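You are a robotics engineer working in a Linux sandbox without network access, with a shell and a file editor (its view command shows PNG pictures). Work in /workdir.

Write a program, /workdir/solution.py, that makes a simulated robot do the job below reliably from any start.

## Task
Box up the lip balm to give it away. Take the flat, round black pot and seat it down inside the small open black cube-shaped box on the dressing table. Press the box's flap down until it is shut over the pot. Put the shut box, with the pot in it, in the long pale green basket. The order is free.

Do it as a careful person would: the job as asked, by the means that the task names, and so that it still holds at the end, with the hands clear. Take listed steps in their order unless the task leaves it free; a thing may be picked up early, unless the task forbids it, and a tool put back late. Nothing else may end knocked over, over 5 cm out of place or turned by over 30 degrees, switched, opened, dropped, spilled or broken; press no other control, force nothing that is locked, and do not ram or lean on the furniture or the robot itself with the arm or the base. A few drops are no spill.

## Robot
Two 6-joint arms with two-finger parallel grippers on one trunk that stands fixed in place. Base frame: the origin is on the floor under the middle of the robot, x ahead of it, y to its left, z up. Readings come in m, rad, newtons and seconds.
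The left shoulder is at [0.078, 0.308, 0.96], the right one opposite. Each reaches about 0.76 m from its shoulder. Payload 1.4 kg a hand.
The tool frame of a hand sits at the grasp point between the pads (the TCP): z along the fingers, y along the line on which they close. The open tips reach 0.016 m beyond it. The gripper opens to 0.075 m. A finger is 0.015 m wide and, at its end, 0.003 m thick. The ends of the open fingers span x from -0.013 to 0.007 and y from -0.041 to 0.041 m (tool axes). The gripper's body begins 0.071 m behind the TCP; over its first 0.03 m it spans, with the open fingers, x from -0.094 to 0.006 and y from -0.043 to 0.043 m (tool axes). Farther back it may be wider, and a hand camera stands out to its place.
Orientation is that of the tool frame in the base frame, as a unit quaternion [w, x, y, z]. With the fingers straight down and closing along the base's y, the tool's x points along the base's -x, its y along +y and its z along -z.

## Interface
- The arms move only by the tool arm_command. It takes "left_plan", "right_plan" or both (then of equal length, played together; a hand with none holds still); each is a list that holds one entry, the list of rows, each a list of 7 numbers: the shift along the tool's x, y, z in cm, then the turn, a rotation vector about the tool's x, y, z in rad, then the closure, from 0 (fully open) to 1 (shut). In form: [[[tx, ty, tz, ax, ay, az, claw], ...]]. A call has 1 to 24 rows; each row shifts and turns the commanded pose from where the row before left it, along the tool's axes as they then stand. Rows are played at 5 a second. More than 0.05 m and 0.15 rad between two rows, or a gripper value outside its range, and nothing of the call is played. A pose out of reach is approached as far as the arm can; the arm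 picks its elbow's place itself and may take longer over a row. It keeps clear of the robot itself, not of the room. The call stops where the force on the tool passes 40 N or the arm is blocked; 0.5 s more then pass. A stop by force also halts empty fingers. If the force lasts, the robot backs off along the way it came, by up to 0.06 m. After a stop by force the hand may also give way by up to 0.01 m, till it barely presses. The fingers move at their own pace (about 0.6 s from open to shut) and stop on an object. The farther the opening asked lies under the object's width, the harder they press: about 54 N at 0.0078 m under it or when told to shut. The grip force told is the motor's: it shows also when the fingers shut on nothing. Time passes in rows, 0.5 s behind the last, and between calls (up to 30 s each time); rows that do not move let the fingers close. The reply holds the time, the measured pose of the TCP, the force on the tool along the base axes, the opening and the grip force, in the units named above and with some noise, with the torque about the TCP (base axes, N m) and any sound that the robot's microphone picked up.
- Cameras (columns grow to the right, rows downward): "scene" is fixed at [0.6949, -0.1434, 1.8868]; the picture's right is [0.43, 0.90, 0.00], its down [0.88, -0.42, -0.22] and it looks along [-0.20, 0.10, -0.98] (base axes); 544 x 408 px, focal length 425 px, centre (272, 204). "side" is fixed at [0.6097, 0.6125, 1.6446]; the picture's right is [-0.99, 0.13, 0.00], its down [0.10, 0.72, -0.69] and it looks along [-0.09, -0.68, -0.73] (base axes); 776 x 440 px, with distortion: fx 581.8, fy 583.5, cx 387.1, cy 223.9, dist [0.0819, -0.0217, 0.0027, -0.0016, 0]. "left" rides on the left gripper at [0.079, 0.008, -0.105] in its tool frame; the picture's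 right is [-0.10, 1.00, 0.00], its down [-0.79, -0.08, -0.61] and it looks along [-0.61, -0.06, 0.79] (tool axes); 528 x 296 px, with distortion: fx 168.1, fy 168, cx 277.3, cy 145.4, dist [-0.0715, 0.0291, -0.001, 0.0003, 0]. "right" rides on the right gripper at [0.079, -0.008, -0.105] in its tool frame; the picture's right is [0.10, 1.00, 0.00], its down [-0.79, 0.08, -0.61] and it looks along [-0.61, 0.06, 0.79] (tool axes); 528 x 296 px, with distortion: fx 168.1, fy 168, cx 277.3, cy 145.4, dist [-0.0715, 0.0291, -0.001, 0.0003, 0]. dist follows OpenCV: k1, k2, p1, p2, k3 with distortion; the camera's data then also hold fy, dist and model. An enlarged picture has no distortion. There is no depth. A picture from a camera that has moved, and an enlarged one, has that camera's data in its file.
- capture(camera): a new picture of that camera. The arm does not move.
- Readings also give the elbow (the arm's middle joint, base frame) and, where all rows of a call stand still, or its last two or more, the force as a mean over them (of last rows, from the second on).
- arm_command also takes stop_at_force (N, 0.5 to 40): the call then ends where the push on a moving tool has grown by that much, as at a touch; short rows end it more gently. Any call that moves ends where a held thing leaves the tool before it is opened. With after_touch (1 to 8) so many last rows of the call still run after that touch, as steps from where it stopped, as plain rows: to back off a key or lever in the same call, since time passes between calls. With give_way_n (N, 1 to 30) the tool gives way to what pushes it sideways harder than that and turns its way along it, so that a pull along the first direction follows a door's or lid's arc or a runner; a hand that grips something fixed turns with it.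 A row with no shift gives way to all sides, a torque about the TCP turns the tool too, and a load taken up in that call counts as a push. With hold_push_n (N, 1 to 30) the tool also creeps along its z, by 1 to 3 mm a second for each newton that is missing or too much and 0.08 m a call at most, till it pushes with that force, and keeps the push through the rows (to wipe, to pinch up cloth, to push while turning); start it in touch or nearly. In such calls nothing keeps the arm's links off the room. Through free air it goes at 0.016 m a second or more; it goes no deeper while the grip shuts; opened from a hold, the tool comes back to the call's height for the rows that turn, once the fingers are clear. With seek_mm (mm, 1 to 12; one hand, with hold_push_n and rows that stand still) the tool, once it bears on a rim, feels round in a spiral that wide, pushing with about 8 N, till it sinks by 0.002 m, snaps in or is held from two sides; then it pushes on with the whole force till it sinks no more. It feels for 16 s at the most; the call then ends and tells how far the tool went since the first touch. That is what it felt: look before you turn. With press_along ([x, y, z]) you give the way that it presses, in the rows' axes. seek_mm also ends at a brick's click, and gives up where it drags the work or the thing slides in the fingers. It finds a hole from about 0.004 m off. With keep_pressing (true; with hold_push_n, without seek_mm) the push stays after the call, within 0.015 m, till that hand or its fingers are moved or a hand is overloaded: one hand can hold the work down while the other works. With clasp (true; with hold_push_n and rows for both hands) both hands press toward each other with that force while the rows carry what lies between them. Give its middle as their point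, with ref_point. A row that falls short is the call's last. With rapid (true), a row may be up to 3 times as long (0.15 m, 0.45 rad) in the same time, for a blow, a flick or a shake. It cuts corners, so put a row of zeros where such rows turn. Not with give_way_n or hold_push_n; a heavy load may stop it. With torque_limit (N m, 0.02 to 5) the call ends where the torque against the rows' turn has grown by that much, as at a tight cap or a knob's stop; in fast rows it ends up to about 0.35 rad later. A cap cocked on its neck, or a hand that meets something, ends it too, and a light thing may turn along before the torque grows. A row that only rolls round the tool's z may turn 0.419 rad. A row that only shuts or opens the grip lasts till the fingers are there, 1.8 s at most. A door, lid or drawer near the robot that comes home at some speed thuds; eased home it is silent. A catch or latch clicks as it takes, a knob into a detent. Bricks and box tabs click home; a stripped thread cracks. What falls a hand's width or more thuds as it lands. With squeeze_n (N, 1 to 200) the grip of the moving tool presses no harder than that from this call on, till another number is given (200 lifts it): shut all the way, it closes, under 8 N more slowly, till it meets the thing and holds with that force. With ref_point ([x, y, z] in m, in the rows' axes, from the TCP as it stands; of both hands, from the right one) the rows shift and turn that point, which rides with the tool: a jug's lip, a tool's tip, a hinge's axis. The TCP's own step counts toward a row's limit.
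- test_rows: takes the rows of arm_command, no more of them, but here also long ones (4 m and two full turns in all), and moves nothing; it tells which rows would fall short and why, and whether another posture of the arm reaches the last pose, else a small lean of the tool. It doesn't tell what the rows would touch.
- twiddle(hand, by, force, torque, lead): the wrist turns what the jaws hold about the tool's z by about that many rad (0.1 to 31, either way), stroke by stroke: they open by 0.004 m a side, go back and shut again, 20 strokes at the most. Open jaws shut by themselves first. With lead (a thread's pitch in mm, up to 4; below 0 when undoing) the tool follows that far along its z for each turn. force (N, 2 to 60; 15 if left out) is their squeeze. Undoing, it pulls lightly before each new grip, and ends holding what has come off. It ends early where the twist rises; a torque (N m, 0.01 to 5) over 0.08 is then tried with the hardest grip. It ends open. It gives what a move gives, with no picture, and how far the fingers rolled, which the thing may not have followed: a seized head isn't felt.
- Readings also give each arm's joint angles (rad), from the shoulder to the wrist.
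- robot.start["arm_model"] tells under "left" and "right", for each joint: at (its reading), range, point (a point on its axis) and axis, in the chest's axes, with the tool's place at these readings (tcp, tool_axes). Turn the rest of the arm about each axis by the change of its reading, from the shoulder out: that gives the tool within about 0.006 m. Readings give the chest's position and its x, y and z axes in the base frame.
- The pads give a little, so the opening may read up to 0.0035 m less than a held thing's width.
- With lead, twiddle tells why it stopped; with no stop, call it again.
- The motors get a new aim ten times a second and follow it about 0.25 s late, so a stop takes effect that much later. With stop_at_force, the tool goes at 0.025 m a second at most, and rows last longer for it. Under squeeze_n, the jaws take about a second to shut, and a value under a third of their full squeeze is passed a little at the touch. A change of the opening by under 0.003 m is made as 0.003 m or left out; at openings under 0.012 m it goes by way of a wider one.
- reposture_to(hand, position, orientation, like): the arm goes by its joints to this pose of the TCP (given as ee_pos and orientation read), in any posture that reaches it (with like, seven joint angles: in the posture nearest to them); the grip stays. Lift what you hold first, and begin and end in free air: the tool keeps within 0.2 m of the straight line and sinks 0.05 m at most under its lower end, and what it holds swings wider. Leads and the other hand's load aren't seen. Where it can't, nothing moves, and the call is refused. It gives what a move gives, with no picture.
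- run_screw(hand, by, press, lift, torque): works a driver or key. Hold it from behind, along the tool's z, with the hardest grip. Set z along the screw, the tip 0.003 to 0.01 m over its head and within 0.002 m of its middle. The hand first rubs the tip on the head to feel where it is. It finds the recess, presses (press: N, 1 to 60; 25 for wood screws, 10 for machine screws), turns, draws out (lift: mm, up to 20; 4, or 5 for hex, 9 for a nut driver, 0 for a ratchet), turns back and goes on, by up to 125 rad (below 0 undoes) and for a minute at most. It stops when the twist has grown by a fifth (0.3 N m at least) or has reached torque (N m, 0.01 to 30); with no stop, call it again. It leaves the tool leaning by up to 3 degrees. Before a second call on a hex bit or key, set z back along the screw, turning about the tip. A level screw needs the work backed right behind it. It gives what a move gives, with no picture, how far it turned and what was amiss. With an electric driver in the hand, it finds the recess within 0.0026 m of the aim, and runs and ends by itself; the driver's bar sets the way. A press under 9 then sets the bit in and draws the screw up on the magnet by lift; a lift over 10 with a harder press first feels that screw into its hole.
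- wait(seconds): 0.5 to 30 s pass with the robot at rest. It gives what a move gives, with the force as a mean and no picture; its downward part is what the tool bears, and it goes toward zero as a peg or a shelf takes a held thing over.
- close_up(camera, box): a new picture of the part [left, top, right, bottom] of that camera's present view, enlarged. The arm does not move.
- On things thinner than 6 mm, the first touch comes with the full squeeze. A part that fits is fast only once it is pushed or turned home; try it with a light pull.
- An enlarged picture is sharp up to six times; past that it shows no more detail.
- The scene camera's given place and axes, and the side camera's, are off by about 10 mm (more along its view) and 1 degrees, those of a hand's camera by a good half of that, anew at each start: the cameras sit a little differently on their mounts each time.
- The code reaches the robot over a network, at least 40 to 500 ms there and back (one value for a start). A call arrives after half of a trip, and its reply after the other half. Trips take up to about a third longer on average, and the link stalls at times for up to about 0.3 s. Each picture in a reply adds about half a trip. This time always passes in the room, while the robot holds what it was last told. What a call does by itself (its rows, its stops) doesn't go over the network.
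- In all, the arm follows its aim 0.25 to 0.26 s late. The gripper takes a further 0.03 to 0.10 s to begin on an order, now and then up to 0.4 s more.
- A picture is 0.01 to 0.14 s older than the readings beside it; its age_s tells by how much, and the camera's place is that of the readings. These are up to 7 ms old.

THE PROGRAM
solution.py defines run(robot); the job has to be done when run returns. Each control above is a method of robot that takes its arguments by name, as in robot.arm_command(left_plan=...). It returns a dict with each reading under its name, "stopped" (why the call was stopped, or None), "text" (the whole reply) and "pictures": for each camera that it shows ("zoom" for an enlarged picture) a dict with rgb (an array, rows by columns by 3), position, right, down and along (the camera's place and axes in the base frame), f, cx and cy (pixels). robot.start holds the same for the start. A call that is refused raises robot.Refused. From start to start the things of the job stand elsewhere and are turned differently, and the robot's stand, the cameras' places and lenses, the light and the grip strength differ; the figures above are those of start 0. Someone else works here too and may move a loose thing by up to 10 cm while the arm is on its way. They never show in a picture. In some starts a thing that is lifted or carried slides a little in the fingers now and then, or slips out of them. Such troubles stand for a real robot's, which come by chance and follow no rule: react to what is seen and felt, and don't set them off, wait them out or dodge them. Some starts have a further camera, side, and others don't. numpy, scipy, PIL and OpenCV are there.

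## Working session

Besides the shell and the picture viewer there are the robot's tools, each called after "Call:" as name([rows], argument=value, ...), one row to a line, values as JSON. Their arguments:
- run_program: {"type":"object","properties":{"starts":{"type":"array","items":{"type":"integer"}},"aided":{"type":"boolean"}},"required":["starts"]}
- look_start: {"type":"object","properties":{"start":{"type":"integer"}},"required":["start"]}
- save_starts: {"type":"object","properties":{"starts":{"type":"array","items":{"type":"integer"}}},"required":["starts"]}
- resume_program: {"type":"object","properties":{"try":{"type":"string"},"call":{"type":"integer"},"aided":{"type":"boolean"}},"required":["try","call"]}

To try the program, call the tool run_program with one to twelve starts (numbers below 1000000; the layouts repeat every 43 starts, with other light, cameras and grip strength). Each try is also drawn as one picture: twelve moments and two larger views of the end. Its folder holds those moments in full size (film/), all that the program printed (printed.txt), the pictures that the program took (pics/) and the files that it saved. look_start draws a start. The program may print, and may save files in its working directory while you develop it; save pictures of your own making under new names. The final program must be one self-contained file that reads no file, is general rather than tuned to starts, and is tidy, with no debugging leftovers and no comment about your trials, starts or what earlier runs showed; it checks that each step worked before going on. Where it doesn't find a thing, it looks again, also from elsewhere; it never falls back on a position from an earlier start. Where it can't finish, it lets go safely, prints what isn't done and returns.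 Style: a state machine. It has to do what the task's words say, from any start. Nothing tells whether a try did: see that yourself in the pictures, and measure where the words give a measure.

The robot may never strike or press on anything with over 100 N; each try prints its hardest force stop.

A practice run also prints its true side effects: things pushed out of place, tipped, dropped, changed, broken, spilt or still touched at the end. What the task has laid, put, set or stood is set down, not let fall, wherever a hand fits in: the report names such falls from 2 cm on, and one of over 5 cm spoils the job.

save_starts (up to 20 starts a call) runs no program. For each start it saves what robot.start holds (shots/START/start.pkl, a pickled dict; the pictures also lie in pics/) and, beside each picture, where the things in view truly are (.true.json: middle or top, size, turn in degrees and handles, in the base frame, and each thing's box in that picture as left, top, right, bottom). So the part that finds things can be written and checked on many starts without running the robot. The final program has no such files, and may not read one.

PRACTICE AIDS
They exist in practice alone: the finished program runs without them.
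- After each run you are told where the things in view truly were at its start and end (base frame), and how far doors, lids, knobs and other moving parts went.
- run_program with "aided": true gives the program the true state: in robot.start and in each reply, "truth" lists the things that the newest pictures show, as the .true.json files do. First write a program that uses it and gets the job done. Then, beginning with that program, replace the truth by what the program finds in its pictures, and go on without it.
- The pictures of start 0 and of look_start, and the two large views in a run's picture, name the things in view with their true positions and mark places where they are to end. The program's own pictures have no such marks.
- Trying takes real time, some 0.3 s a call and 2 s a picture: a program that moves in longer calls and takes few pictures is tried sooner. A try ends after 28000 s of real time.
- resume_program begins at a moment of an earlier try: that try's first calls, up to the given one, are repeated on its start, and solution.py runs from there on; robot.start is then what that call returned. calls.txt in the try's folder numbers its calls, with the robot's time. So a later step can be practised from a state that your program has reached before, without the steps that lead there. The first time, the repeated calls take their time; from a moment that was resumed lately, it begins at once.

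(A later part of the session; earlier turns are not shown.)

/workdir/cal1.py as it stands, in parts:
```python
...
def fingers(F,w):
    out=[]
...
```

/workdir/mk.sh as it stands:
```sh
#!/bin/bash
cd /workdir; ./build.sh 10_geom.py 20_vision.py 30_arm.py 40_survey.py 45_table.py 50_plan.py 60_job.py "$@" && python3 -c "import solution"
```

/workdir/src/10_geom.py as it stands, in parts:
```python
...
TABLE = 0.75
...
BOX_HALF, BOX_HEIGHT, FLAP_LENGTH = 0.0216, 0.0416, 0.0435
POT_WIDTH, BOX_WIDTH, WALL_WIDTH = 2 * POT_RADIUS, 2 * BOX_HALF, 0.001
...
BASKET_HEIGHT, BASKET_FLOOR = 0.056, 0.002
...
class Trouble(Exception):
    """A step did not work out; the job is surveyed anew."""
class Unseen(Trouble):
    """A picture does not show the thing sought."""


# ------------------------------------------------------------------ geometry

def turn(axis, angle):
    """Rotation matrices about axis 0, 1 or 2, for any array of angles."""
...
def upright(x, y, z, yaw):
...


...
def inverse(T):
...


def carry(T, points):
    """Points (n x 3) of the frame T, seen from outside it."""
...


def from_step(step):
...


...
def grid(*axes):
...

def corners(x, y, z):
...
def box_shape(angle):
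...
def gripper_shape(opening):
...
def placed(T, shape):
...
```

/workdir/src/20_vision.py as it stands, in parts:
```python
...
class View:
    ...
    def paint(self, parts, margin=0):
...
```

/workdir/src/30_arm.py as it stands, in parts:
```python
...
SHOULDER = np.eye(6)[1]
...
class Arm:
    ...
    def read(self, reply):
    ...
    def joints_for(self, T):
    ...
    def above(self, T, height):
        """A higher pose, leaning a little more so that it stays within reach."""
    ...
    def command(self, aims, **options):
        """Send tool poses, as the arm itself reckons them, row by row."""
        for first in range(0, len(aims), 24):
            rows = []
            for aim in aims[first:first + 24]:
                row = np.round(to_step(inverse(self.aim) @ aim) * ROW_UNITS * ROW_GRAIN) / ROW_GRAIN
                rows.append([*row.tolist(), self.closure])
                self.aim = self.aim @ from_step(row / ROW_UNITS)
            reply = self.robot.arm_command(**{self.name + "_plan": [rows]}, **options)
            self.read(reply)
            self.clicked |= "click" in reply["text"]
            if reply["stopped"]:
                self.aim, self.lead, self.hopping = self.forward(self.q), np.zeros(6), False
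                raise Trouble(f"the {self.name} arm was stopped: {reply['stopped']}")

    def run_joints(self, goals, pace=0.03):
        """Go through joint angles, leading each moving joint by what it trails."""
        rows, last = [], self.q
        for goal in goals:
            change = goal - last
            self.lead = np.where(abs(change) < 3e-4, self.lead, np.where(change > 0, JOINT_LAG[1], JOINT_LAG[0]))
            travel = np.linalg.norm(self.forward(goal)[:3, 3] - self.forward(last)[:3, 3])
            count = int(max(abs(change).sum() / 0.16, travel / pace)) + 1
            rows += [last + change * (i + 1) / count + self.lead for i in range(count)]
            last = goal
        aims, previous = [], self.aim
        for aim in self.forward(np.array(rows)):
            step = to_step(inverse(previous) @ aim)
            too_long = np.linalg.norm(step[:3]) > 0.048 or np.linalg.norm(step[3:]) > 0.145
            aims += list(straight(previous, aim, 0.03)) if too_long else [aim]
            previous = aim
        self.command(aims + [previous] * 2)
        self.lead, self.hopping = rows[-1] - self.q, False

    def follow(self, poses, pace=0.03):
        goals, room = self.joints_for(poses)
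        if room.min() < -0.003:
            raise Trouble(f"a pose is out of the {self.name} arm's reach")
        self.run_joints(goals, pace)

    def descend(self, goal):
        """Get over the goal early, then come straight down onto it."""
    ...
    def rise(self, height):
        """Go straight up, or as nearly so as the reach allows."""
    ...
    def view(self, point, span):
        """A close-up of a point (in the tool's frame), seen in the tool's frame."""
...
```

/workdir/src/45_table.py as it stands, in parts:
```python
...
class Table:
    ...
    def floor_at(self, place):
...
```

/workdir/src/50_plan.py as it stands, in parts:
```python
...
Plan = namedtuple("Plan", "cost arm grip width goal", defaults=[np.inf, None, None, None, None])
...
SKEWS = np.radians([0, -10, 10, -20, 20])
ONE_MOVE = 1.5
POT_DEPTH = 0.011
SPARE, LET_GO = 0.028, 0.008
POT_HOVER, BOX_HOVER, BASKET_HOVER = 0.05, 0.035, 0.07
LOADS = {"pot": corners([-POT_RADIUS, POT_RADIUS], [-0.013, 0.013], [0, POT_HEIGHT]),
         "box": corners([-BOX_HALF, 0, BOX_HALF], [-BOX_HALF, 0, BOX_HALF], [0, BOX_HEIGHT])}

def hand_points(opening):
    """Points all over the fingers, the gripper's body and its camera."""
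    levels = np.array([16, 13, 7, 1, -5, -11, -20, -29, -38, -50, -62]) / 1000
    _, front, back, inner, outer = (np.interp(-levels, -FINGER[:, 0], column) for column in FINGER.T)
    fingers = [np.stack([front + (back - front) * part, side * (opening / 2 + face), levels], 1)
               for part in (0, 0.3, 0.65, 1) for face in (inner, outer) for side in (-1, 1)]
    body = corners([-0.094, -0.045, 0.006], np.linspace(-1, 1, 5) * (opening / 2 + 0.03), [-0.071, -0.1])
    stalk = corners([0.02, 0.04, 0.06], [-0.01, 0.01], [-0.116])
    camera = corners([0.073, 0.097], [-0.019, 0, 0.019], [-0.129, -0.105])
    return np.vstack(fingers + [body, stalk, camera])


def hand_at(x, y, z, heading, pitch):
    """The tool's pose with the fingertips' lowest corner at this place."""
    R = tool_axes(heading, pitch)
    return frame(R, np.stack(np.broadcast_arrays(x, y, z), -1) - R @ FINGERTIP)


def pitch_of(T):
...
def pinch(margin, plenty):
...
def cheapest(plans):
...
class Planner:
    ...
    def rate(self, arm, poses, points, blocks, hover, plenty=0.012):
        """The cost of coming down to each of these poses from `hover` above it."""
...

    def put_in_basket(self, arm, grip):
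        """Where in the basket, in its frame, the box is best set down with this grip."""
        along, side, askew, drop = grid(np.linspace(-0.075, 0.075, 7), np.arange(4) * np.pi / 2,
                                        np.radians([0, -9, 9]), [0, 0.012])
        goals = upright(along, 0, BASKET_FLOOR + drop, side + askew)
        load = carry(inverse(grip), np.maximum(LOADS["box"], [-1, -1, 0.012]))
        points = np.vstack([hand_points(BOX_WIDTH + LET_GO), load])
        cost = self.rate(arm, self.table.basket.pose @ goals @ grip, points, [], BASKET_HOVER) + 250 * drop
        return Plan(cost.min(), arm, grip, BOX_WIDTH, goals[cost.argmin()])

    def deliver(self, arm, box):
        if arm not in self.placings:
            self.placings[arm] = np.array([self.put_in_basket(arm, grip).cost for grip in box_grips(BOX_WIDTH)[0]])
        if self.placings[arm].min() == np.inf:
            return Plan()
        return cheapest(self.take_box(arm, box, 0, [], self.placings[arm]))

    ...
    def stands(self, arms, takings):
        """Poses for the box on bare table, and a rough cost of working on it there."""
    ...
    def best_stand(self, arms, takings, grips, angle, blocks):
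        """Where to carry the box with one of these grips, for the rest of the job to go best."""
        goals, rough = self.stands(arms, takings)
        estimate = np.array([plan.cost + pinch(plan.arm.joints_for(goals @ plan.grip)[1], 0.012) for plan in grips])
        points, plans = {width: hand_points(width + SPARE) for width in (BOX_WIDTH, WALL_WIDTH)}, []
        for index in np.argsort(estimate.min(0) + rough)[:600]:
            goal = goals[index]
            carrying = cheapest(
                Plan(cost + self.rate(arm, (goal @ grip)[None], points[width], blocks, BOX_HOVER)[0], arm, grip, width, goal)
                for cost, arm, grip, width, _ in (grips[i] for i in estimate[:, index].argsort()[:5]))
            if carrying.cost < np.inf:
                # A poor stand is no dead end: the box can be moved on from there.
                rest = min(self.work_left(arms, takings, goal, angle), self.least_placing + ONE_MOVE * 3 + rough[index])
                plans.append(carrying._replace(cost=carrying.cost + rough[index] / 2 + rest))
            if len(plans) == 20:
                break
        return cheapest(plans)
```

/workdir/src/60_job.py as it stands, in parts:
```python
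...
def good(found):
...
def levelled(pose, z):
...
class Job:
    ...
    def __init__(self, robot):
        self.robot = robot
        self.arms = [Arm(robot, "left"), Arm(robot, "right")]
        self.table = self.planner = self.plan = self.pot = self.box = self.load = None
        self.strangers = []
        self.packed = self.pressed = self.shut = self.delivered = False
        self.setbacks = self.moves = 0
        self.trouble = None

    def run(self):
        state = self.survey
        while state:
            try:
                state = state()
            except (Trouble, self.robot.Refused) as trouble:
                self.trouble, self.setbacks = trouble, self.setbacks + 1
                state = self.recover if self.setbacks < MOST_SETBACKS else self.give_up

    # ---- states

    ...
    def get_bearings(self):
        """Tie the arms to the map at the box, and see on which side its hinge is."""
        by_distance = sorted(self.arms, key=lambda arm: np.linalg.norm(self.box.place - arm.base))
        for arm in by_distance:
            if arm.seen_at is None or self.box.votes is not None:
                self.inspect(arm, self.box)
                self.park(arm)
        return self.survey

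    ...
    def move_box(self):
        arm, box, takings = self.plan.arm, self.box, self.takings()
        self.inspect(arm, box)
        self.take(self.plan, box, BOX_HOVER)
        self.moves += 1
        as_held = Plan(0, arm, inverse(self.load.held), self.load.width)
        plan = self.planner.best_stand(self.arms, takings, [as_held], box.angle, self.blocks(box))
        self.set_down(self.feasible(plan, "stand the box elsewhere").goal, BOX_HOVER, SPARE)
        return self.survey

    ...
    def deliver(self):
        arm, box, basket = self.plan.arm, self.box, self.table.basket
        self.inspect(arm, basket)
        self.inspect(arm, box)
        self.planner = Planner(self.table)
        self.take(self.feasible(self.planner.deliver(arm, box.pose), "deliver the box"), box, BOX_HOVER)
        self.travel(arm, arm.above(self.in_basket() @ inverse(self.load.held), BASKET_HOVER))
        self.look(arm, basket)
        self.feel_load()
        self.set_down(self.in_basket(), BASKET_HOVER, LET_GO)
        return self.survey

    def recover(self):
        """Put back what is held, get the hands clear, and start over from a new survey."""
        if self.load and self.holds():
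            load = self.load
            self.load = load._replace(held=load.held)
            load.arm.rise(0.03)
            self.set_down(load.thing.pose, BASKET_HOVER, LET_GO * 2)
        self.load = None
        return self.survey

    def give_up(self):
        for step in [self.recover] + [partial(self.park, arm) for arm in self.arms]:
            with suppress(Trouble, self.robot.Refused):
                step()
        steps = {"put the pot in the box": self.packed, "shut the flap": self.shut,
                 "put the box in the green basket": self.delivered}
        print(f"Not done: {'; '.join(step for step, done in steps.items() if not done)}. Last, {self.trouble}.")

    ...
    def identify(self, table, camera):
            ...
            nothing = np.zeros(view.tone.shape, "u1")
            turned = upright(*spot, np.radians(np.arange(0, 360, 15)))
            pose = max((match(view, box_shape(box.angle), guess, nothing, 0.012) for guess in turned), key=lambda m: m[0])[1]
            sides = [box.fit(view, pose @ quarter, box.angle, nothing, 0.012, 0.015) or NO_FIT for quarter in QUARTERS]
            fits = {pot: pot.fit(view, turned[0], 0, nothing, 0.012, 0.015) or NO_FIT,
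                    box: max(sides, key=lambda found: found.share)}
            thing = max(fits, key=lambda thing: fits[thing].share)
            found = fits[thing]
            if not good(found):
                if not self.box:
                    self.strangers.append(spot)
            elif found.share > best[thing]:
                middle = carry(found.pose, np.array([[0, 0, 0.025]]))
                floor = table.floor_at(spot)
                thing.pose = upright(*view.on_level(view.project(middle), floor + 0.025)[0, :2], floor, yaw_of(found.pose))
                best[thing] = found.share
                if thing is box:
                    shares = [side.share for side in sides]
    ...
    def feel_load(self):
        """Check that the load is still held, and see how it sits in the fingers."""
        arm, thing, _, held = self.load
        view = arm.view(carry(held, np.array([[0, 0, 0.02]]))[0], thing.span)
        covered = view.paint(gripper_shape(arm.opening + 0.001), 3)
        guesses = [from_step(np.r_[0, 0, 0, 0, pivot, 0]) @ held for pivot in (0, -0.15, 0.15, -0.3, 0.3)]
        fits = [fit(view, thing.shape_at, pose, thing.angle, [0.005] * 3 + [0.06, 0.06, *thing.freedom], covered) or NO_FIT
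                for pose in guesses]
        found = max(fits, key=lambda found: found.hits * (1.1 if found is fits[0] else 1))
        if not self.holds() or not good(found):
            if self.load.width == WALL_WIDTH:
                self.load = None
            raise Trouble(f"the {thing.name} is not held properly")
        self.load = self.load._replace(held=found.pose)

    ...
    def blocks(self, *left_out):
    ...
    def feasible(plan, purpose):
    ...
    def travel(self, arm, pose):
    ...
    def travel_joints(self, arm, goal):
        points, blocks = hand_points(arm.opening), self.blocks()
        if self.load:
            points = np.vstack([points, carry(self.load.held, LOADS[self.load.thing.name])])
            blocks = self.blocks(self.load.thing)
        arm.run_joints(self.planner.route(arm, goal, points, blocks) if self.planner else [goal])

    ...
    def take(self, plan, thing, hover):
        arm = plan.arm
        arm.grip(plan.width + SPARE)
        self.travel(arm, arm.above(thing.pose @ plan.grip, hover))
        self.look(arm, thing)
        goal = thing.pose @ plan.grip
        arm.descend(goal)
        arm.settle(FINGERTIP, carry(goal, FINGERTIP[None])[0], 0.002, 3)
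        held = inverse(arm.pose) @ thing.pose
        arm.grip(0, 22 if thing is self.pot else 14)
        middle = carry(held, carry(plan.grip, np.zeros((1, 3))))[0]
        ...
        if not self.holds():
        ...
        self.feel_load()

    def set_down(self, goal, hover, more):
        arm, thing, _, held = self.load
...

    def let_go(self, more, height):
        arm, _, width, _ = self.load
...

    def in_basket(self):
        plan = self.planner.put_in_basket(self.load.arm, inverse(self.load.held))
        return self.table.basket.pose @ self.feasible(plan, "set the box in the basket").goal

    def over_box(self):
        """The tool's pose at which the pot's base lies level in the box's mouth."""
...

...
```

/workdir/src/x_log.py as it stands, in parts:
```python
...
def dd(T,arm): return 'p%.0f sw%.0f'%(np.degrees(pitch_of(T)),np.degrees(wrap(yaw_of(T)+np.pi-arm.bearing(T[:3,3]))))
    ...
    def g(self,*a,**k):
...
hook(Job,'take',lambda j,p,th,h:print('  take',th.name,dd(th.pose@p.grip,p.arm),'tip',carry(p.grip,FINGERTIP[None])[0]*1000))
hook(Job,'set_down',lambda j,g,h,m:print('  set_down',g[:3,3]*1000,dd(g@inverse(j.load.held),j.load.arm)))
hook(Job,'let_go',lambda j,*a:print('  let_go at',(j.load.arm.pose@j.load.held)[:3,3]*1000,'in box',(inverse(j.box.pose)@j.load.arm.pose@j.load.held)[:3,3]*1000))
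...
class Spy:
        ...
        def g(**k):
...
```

```bash
cd /workdir && cat t_survey.py t_plan.py; cat build.sh; ls shots/0 shots/0/pics; python3 -c "
import json
d=json.load(open('shots/0/pics/000_scene.true.json'))
for t in (d if isinstance(d,list) else d.get('things',d)): print(str(t)[:230])
"
```

```text
exec(''.join(open('src/'+f).read() for f in ('10_geom.py','20_vision.py','30_arm.py','40_survey.py')))
import pickle,time,sys
from lay import L
np.set_printoptions(precision=0,suppress=True,linewidth=200)
ims=[]
for s in range(43):
    p=pickle.load(open(f'shots/{s}/start.pkl','rb'))['pictures']['scene']; v=View(p,camera_pose(p)); t=time.time()
    top=table_top(v)>0; sc,B=find_green_basket(v,top); sw,W=find_white_basket(v,top); sp=list(dark_spots(v,top)); l=L[s]
    db=[np.linalg.norm(x[:2]-l['box'][:2]) for x in sp]; dp=[np.linalg.norm(x[:2]-l['pot'][:2]) for x in sp]
    off=sp[np.argmin(dp)][:2]-l['pot'][:2]
    edge=[CELLS[top[:,j].argmax(),0,0]-(l['pot'][0]-.12)-off[0] for j in(120,175,200)]
    print(s,'%.3f'%sc,(B[:2,3]-l['bask']-off)*1000,'%.0f'%np.degrees(wrap(yaw_of(B)-np.radians(l['byaw']),np.pi)),'W %.2f'%sw,(W[:2,3]-l['pot'][:2]-off)*1000,'%.0f'%np.degrees(wrap(yaw_of(W)-np.pi/2,np.pi)),'potlevel %.2f'%(v.sample(v.tone,v.project(sp[np.argmin(dp)]+[0,0,.025])[None,None])[0,0]/np.percentile(v.tone,75)),'n',len(sp),'box %.0f'%(min(db)*1000),'off',off*1000,'%.2f'%(time.time()-t))
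    im=from_above(v,v.rgb,TABLE+.028).copy(); r=from_above(v,roughness(v),TABLE+.028)>1
    im[r&top]=(255,0,0); im[~top]//=2
    for x in sp: cv2.circle(im,tuple(int(c) for c in((x[:2]-MAP_LOW)/CELL)[::-1]),10,(0,0,255),1)
    c=carry(B,corners([-.1275,.1275],[-.0415,.0415],[0]))[[0,1,3,2],:2]; cv2.polylines(im,[((c-MAP_LOW)/CELL)[:,::-1].astype('i4')],True,(0,255,0))
    im=im[::-1,::-1].copy(); cv2.putText(im,str(s),(3,14),0,.5,(255,255,0)); ims.append(im)
M=np.vstack([np.hstack((ims+[ims[0]*0]*5)[k:k+6]) for k in range(0,43,6)]); cv2.imwrite('/tmp/a.png',M[...,::-1])
exec(''.join(open('src/'+f).read() for f in ('10_geom.py','20_vision.py','30_arm.py','40_survey.py','45_table.py','50_plan.py')))
import pickle,time,sys
from lay import L
np.set_printoptions(precision=3,suppress=True,linewidth=200)
class R: pass
def setup(s):
    rb=R(); rb.start=pickle.load(open(f'shots/{s}/start.pkl','rb')); p=rb.start['pictures']['scene']; v=View(p,camera_pose(p)); l=L[s]
    tb=Table(v); arms=[Arm(rb,h) for h in('left','right')]
    tb.others=[(upright(*l['pot'][:2],TABLE,np.pi/2),WHITE_HALF)]; tb.basket.pose=upright(*l['bask'],TABLE,np.radians(l['byaw']))
    tb.inward=CELLS[...,0]-(l['pot'][0]-.12); tb.clutter=np.full(tb.inward.shape,1.)
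    return tb,arms,upright(*l['pot'][:2],TABLE+.002,0),upright(*l['box'][:2],TABLE,np.radians(l['yaw']+90))
def d(T,arm): return 'p%.0f sw%.0f'%(np.degrees(pitch_of(T)),np.degrees(wrap(yaw_of(T)+np.pi-arm.bearing(T[:3,3]))))
if __name__=='__main__':
  for s in eval(sys.argv[1]):
    tb,arms,pot,box=setup(s); P=Planner(tb); t=time.time()
    takings={a:P.take_pot(a,pot,box_blocks(box,FLAP_OPEN)) for a in arms}; takings={a:t for a,t in takings.items() if t[0].min()<np.inf}
    out=f'{s}'
    for k in range(4):
        now=P.work_left(arms,takings,box,FLAP_OPEN); out+=' now %.1f'%now
        b=tw=P.move_box(arms,takings,box,FLAP_OPEN,Pot(pot).blocks())
        if now<b.cost+ONE_MOVE: out+=' (mv %.1f)'%b.cost; break
        m=b if b.cost<np.inf else tw
        if m.cost==np.inf: out+=' STUCK'; break
        sk=np.degrees(wrap(yaw_of(m.grip),np.pi/2))
        out+=' | mv %.1f %s %s sk%.0f -> %s %s'%(b.cost,m.arm.name[0]+'W'*(m.width<.01),d(box@m.grip,m.arm),sk,m.goal[:2,3],d(m.goal@m.grip,m.arm)); box=m.goal
    if now<np.inf:
        pk=P.pack(arms[0],takings[arms[0]],box,FLAP_OPEN); sh=cheapest(P.shut(a,box,FLAP_OPEN) for a in arms); dl=cheapest(P.deliver(a,box) for a in arms)
        sq=upright(0,0,0,-wrap(yaw_of(dl.grip),np.pi/2))@dl.grip; pb=P.put_in_basket(dl.arm,sq)
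        out+=' | pack %.1f p%.0f rel%.0f shut %.1f%s dl %.1f%s %s put %.1f dr%.0f'%(pk.cost,np.degrees(pitch_of(pk.grip)),np.degrees(wrap(yaw_of(box)-arms[0].bearing(box[:3,3]))),sh.cost,sh.arm.name[0],dl.cost,dl.arm.name[0],d(box@dl.grip,dl.arm),pb.cost,pb.goal[2,3]*1000-2)
    print(out,'%.0fs'%(time.time()-t),flush=True)
#!/bin/bash
cd /workdir/src; cat "$@" > ../solution.py
shots/0:
pics
start.pkl

shots/0/pics:
000_left.json
000_left.png
000_left.true.json
000_right.json
000_right.png
000_right.true.json
000_scene.json
000_scene.png
000_scene.true.json
000_side.json
000_side.png
000_side.true.json
{'name': 'lip balm pot', 'centre': [0.63, 0.15, 0.764], 'size': [0.037, 0.037, 0.023], 'yaw': -90.0, 'tilt': 0, 'foot_top_z': [0.752, 0.775]}
{'name': 'lip balm box', 'centre': [0.71, -0.12, 0.77], 'size': [0.043, 0.043, 0.04], 'yaw': -72.0, 'tilt': 0, 'foot_top_z': [0.75, 0.79], 'box': [271, 296, 295, 321]}
{'name': 'lip balm box flap', 'centre': [0.735, -0.112, 0.813], 'handles': [[0.741, -0.11, 0.834]], 'moves': 'turns', 'axis': [-0.3, 0.95, 0.0], 'pivot': [0.73, -0.114, 0.792], 'now': 105.0, 'shut_open': [0.0, 170.0], 'box': [283,
{'name': 'give away basket', 'top': [0.629, -0.395, 0.752], 'size': [0.233, 0.061], 'yaw': 66.0}
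{'name': 'slim liquid lipstick wand cap', 'centre': [0.26, 0.744, 0.652], 'size': [0.014, 0.014, 0.1], 'yaw': -9.0, 'tilt': 8, 'foot_top_z': [0.601, 0.703]}
{'name': 'slim liquid lipstick wand cap', 'centre': [0.242, 0.746, 0.651], 'size': [0.014, 0.014, 0.1], 'yaw': 17.0, 'tilt': 15, 'foot_top_z': [0.601, 0.702]}
```

```bash
cd /workdir && python3 -c "
import pickle,numpy as np
n=0
for s in range(43):
    st=pickle.load(open(f'shots/{s}/start.pkl','rb')); p=st['pictures']
    print(s,[ (k,p[k]['rgb'].shape[:2],round(p[k]['f']),'dist' in p[k]) for k in p if k in('scene','side')], np.round(p['scene']['position'],2), np.round(p['side']['position'],2) if 'side' in p else '')
" | cut -c1-170 | head -50
```

```text
0 [('scene', (408, 544), 425, False), ('side', (440, 776), 582, True)] [ 0.69 -0.14  1.89] [0.61 0.61 1.64]
1 [('scene', (408, 544), 459, False), ('side', (440, 776), 535, True)] [0.15 0.02 1.82] [ 0.24 -0.74  1.5 ]
2 [('scene', (408, 544), 560, False), ('side', (440, 776), 563, True)] [0.24 0.14 1.79] [ 0.32 -0.64  1.36]
3 [('scene', (408, 544), 335, False), ('side', (440, 776), 573, True)] [ 0.53 -0.09  1.9 ] [0.68 0.62 1.65]
4 [('scene', (408, 544), 425, False), ('side', (440, 776), 585, True)] [ 0.76 -0.19  1.79] [0.21 0.54 1.7 ]
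5 [('scene', (408, 544), 485, False), ('side', (440, 776), 460, True)] [0.59 0.01 1.86] [ 0.62 -0.64  1.53]
6 [('scene', (408, 544), 465, False), ('side', (440, 776), 585, True)] [ 0.3  -0.11  1.82] [ 1.07 -0.8   1.72]
7 [('scene', (408, 544), 474, False), ('side', (440, 776), 544, True)] [ 0.73 -0.02  1.87] [0.67 0.62 1.69]
8 [('scene', (408, 544), 470, False), ('side', (440, 776), 549, True)] [ 0.13 -0.02  1.82] [0.92 0.38 1.68]
9 [('scene', (408, 544), 497, False), ('side', (440, 776), 585, True)] [ 0.41 -0.01  1.89] [1.02 0.61 1.51]
10 [('scene', (408, 544), 476, False), ('side', (440, 776), 585, True)] [ 0.79 -0.02  1.82] [1.05 0.74 1.89]
11 [('scene', (408, 544), 560, False), ('side', (440, 776), 585, True)] [0.72 0.14 1.84] [0.22 0.62 1.65]
12 [('scene', (408, 544), 479, False), ('side', (440, 776), 585, True)] [ 0.47 -0.03  1.81] [1.06 0.51 1.46]
13 [('scene', (408, 544), 535, False), ('side', (440, 776), 585, True)] [0.54 0.1  1.83] [0.44 0.82 1.43]
14 [('scene', (408, 544), 560, False), ('side', (440, 776), 585, True)] [0.39 0.06 1.84] [0.27 1.11 1.7 ]
15 [('scene', (408, 544), 520, False), ('side', (440, 776), 445, True)] [0.6  0.04 1.86] [ 0.89 -0.64  1.4 ]
16 [('scene', (408, 544), 560, False), ('side', (440, 776), 415, True)] [0.49 0.36 1.83] [ 0.93 -0.38  1.67]
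17 [('scene', (408, 544), 560, False), ('side', (440, 776), 585, True)] [0.18 0.13 1.79] [ 0.36 -0.91  1.69]
18 [('scene', (408, 544), 488, False), ('side', (440, 776), 585, True)] [0.24 0.04 1.84] [1.01 0.64 1.55]
19 [('scene', (408, 544), 560, False), ('side', (440, 776), 439, True)] [0.67 0.17 1.82] [ 0.79 -0.51  1.55]
20 [('scene', (408, 544), 560, False), ('side', (440, 776), 438, True)] [0.27 0.33 1.77] [ 0.96 -0.38  1.48]
21 [('scene', (408, 544), 475, False), ('side', (440, 776), 585, True)] [ 0.28 -0.04  1.82] [1.02 0.71 1.43]
22 [('scene', (408, 544), 509, False), ('side', (440, 776), 424, True)] [ 0.39 -0.16  1.88] [ 0.8  -0.78  1.44]
23 [('scene', (408, 544), 530, False), ('side', (440, 776), 585, True)] [0.41 0.18 1.87] [0.33 0.73 1.56]
24 [('scene', (408, 544), 363, False), ('side', (440, 776), 585, True)] [ 0.65 -0.07  1.93] [0.68 0.81 1.52]
25 [('scene', (408, 544), 462, False), ('side', (440, 776), 393, True)] [ 0.47 -0.11  1.94] [ 0.85 -0.75  1.59]
26 [('scene', (408, 544), 403, False), ('side', (440, 776), 585, True)] [ 0.58 -0.12  1.86] [0.85 0.76 1.48]
27 [('scene', (408, 544), 522, False), ('side', (440, 776), 585, True)] [0.4  0.28 1.83] [1.11 0.23 1.64]
28 [('scene', (408, 544), 560, False), ('side', (440, 776), 552, True)] [0.2  0.45 2.09] [ 0.11 -0.57  1.37]
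29 [('scene', (408, 544), 560, False), ('side', (440, 776), 449, True)] [0.84 0.16 2.18] [ 1.01 -0.33  1.65]
30 [('scene', (408, 544), 512, False), ('side', (440, 776), 585, True)] [0.28 0.08 1.81] [0.97 1.02 1.56]
31 [('scene', (408, 544), 560, False), ('side', (440, 776), 585, True)] [ 0.33 -0.19  1.82] [1.1  0.04 1.71]
32 [('scene', (408, 544), 487, False), ('side', (440, 776), 418, True)] [0.28 0.31 1.79] [ 0.89 -0.65  1.42]
33 [('scene', (408, 544), 560, False), ('side', (440, 776), 531, True)] [0.55 0.21 1.9 ] [0.02 0.61 2.01]
34 [('scene', (408, 544), 453, False), ('side', (440, 776), 584, True)] [ 0.43 -0.13  1.87] [ 0.72 -0.99  1.76]
35 [('scene', (408, 544), 385, False), ('side', (440, 776), 489, True)] [0.56 0.07 1.82] [ 1.03 -0.19  1.55]
36 [('scene', (408, 544), 558, False), ('side', (440, 776), 585, True)] [0.37 0.37 1.8 ] [0.99 0.57 1.6 ]
37 [('scene', (408, 544), 330, False), ('side', (440, 776), 585, True)] [ 0.54 -0.11  1.88] [0.85 0.66 1.57]
38 [('scene', (408, 544), 519, False), ('side', (440, 776), 585, True)] [0.52 0.3  1.86] [1.02 0.67 1.47]
39 [('scene', (408, 544), 517, False), ('side', (440, 776), 585, True)] [ 0.51 -0.33  1.85] [0.39 0.71 1.6 ]
40 [('scene', (408, 544), 473, False), ('side', (440, 776), 585, True)] [ 0.23 -0.09  1.79] [0.54 0.6  1.68]
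41 [('scene', (408, 544), 543, False), ('side', (440, 776), 585, True)] [0.62 0.13 1.88] [ 0.15 -0.42  1.71]
42 [('scene', (408, 544), 485, False), ('side', (440, 776), 585, True)] [ 0.37 -0.1   1.88] [1.08 0.05 1.7 ]
```

View /workdir/runs/014_start4/m1.jpg

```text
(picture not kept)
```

```bash
cd /workdir && python3 - <<'EOF'
import re
def sub(f,a,b,n=1):
    s=open('src/'+f).read(); assert s.count(a)>=1,(f,a); open('src/'+f,'w').write(s.replace(a,b) if n==0 else s.replace(a,b,n))
open('ed.py','w').write('''def sub(f,a,b,n=1):
    s=open('/workdir/src/'+f).read(); assert s.count(a)>=1,(f,a); open('/workdir/src/'+f,'w').write(s.replace(a,b) if n==0 else s.replace(a,b,n))
def between(f,a,b,new):
    s=open('/workdir/src/'+f).read(); i=s.index(a); j=s.index(b,i+1); open('/workdir/src/'+f,'w').write(s[:i]+new+s[j:])
''')
from ed import *
sub('10_geom.py','''    """A picture does not show the thing sought."""
''','''    """A picture does not show the thing sought."""


class Slipped(Trouble):
    """The load has left the fingers."""
''')
sub('30_arm.py','''                raise Trouble(f"the {self.name} arm was stopped: {reply['stopped']}")''','''                kind = Slipped if "left the tool" in reply["stopped"] else Trouble
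                raise kind(f"the {self.name} arm was stopped: {reply['stopped']}")''')
sub('30_arm.py','def run_joints(self, goals, pace=0.03):','def run_joints(self, goals, **options):')
sub('30_arm.py','travel / pace','travel / 0.03')
sub('30_arm.py','self.command(aims + [previous] * 2)','self.command(aims + [previous] * 2, **options)')
sub('30_arm.py','def follow(self, poses, pace=0.03):','def follow(self, poses):')
sub('30_arm.py','self.run_joints(goals, pace)','self.run_joints(goals)')

sub('50_plan.py','''ONE_MOVE = 1.5''','''TILTS = np.radians([0, -5, 5, -10, 10, -16, 16])
ONE_MOVE = 1.5''')
between('50_plan.py','LOADS = {','def hand_points','''

''')
sub('50_plan.py','''def hand_at(''','''def laden(grip, opening):
    """The hand's points together with those of its load, save for the load's foot."""
    sides = [-BOX_HALF, 0, BOX_HALF]
    return np.vstack([hand_points(opening), carry(inverse(grip), corners(sides, sides, [0.012, BOX_HEIGHT]))])


def hand_at(''')
between('50_plan.py','    def put_in_basket','    def deliver','''    def put_in_basket(self, way):
        """Where in the basket the box is best set down when held this way."""
        along, side, askew, drop = grid(np.linspace(-0.075, 0.075, 7), np.arange(4) * np.pi / 2,
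                                        np.radians([0, -9, 9]), [0, 0.012])
        goals = self.table.basket.pose @ upright(along, 0, BASKET_FLOOR + drop, side + askew)
        cost = self.rate(way.arm, goals @ way.grip, laden(way.grip, BOX_WIDTH + LET_GO), [], BASKET_HOVER) + 250 * drop
        return way._replace(cost=way.cost + cost.min(), goal=goals[cost.argmin()])

    def put_back(self, way, origin, blocks):
        """Where to set a load down again: where it came from, or on bare table near there."""
        goals = np.concatenate([origin[None], self.stands([], {})[0]])
        far = np.linalg.norm(goals[:, :2, 3] - origin[:2, 3], axis=1) / 0.05
        some = np.argsort(far + pinch(way.arm.joints_for(goals @ way.grip)[1], 0.012))[:60]
        cost = far[some] + self.rate(way.arm, goals[some] @ way.grip, laden(way.grip, way.width + LET_GO), blocks, BOX_HOVER)
        return way._replace(cost=way.cost + cost.min(), goal=goals[some[cost.argmin()]])

''')
sub('50_plan.py','self.put_in_basket(arm, grip).cost for grip','self.put_in_basket(Plan(0, arm, grip)).cost for grip')
sub('50_plan.py','''        points, plans = {width: hand_points(width + SPARE) for width in (BOX_WIDTH, WALL_WIDTH)}, []''','''        points, plans = [laden(plan.grip, plan.width + SPARE) for plan in grips], []''')
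between('50_plan.py','            carrying = cheapest(','            if carrying.cost','''            costs = {i: grips[i].cost + self.rate(grips[i].arm, (goal @ grips[i].grip)[None], points[i], blocks, BOX_HOVER)[0]
                     for i in estimate[:, index].argsort()[:5]}
            carrying = cheapest(grips[i]._replace(cost=cost, goal=goal) for i, cost in costs.items())
''')

J='60_job.py'
sub(J,'''                self.trouble, self.setbacks = trouble, self.setbacks + 1
''','''                self.trouble, self.setbacks = trouble, self.setbacks + 1
                if isinstance(trouble, Slipped):
                    self.load = None
''')
between(J,'        as_held = Plan(','        return self.survey','''        plan = self.planner.best_stand(self.arms, takings, self.ways_held(), box.angle, self.blocks(box))
        self.set_down(self.feasible(plan, "stand the box elsewhere"), BOX_HOVER, SPARE)
''')
sub(J,'''        self.travel(arm, arm.above(self.in_basket() @ inverse(self.load.held), BASKET_HOVER))
''','''        plan = self.in_basket()
        self.travel(arm, arm.above(plan.goal @ plan.grip, BASKET_HOVER))
''')
between(J,'            load = self.load\n','        self.load = None\n        return self.survey','''            thing = self.load.thing
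            self.load.arm.rise(0.03)
            plan = cheapest(self.planner.put_back(way, thing.pose, self.blocks(thing)) for way in self.ways_held())
            self.set_down(self.feasible(plan, f"put the {thing.name} back"), BASKET_HOVER, LET_GO)
''')
sub(J,'for step in [self.recover] + [','for step in [self.recover, self.lay_down] + [')
sub(J,'''            if not good(found):
                if not self.box:''','''            if found.share < 0.35:
                if not self.box:''')
sub(J,'''        covered = view.paint(gripper_shape(arm.opening + 0.001), 3)
''','''        covered = view.paint(gripper_shape(arm.opening + 0.001), 3)
        if thing is self.pot:
            covered |= view.paint(placed(inverse(arm.pose) @ self.box.pose, box_shape(self.box.angle)), 6)
''')
sub(J,'''                self.load = None
            raise Trouble(f"the {thing.name} is not held properly")''','''                self.let_go(SPARE, 0.05)
            raise Trouble(f"the {thing.name} is not held properly")''')
sub(J,'''            points = np.vstack([points, carry(self.load.held, LOADS[self.load.thing.name])])
''','''            points = np.vstack([laden(inverse(self.load.held), arm.opening), self.load.held[:3, 3]])
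''')
sub(J,'arm.grip(0, 22 if thing is self.pot else 14)','arm.grip(0, 22)')
between(J,'    def set_down','    def let_go','''    def ways_held(self):
        """The grip as it is, and with the load tipped a little about the line between the fingers."""
        arm, _, width, held = self.load
        grip = inverse(held)
        tipped = [from_step(np.r_[0, 0, BOX_HALF * abs(tilt), grip[:3, 1] * tilt]) @ grip for tilt in TILTS]
        return [Plan((tilt / 0.1) ** 2, arm, grip, width) for tilt, grip in zip(TILTS, tipped)]

    def set_down(self, plan, hover, more):
        arm, thing, _, held = self.load
        self.travel(arm, arm.above(plan.goal @ plan.grip, hover))
        arm.descend(plan.goal @ plan.grip)
        thing.pose = levelled(arm.pose @ held, self.table.floor_at(plan.goal[:3, 3]))
        self.let_go(more, 0.07)

    def lay_down(self):
        """Lower what is still held till it touches, and let go."""
        if self.load:
            arm = self.load.arm
            height = (arm.pose @ self.load.held)[2, 3] - TABLE
            with suppress(Trouble):
                arm.run_joints([arm.q + SHOULDER * height / 0.55], stop_at_force=15)
            self.let_go(LET_GO, 0.07)

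''')
between(J,'    def in_basket','    def over_box','''    def in_basket(self):
        return self.feasible(cheapest(map(self.planner.put_in_basket, self.ways_held())), "set the box in the basket")

''')
sub('x_log.py',"lambda j,g,h,m:print('  set_down',g[:3,3]*1000,dd(g@inverse(j.load.held),j.load.arm))","lambda j,p,h,m:print('  set_down',p.goal[:3,3]*1000,dd(p.goal@p.grip,j.load.arm),'cost %.1f tilt %.0f'%(p.cost,np.degrees(pitch_of(p.grip)-pitch_of(inverse(j.load.held)))))")
EOF
./mk.sh x_log.py && sed -i 's/pb=P.put_in_basket(dl.arm,sq)/pb=P.put_in_basket(Plan(0,dl.arm,sq))/; s/pb.goal\[2,3\]\*1000-2/pb.goal[2,3]*1000-752/' t_plan.py && python3 t_plan.py "[0,5]"
```

```text
0 now inf | mv 3.9 r p50 sw3 sk0 -> [ 0.57 -0.06] p50 sw-41 now 1.5 (mv 2.7) | pack 0.4 p40 rel20 shut 0.5r dl 0.6r p25 sw-40 put 0.0 dr0 7s
5 now inf | mv 15.6 rW p50 sw-24 sk0 -> [ 0.57 -0.1 ] p50 sw-81 now 7.0 | mv 4.7 r p35 sw9 sk0 -> [ 0.57 -0.04] p35 sw-57 now 2.5 (mv 3.7) | pack 0.0 p35 rel4 shut 0.5r dl 1.9r p30 sw33 put 1.4 dr0 10s
```

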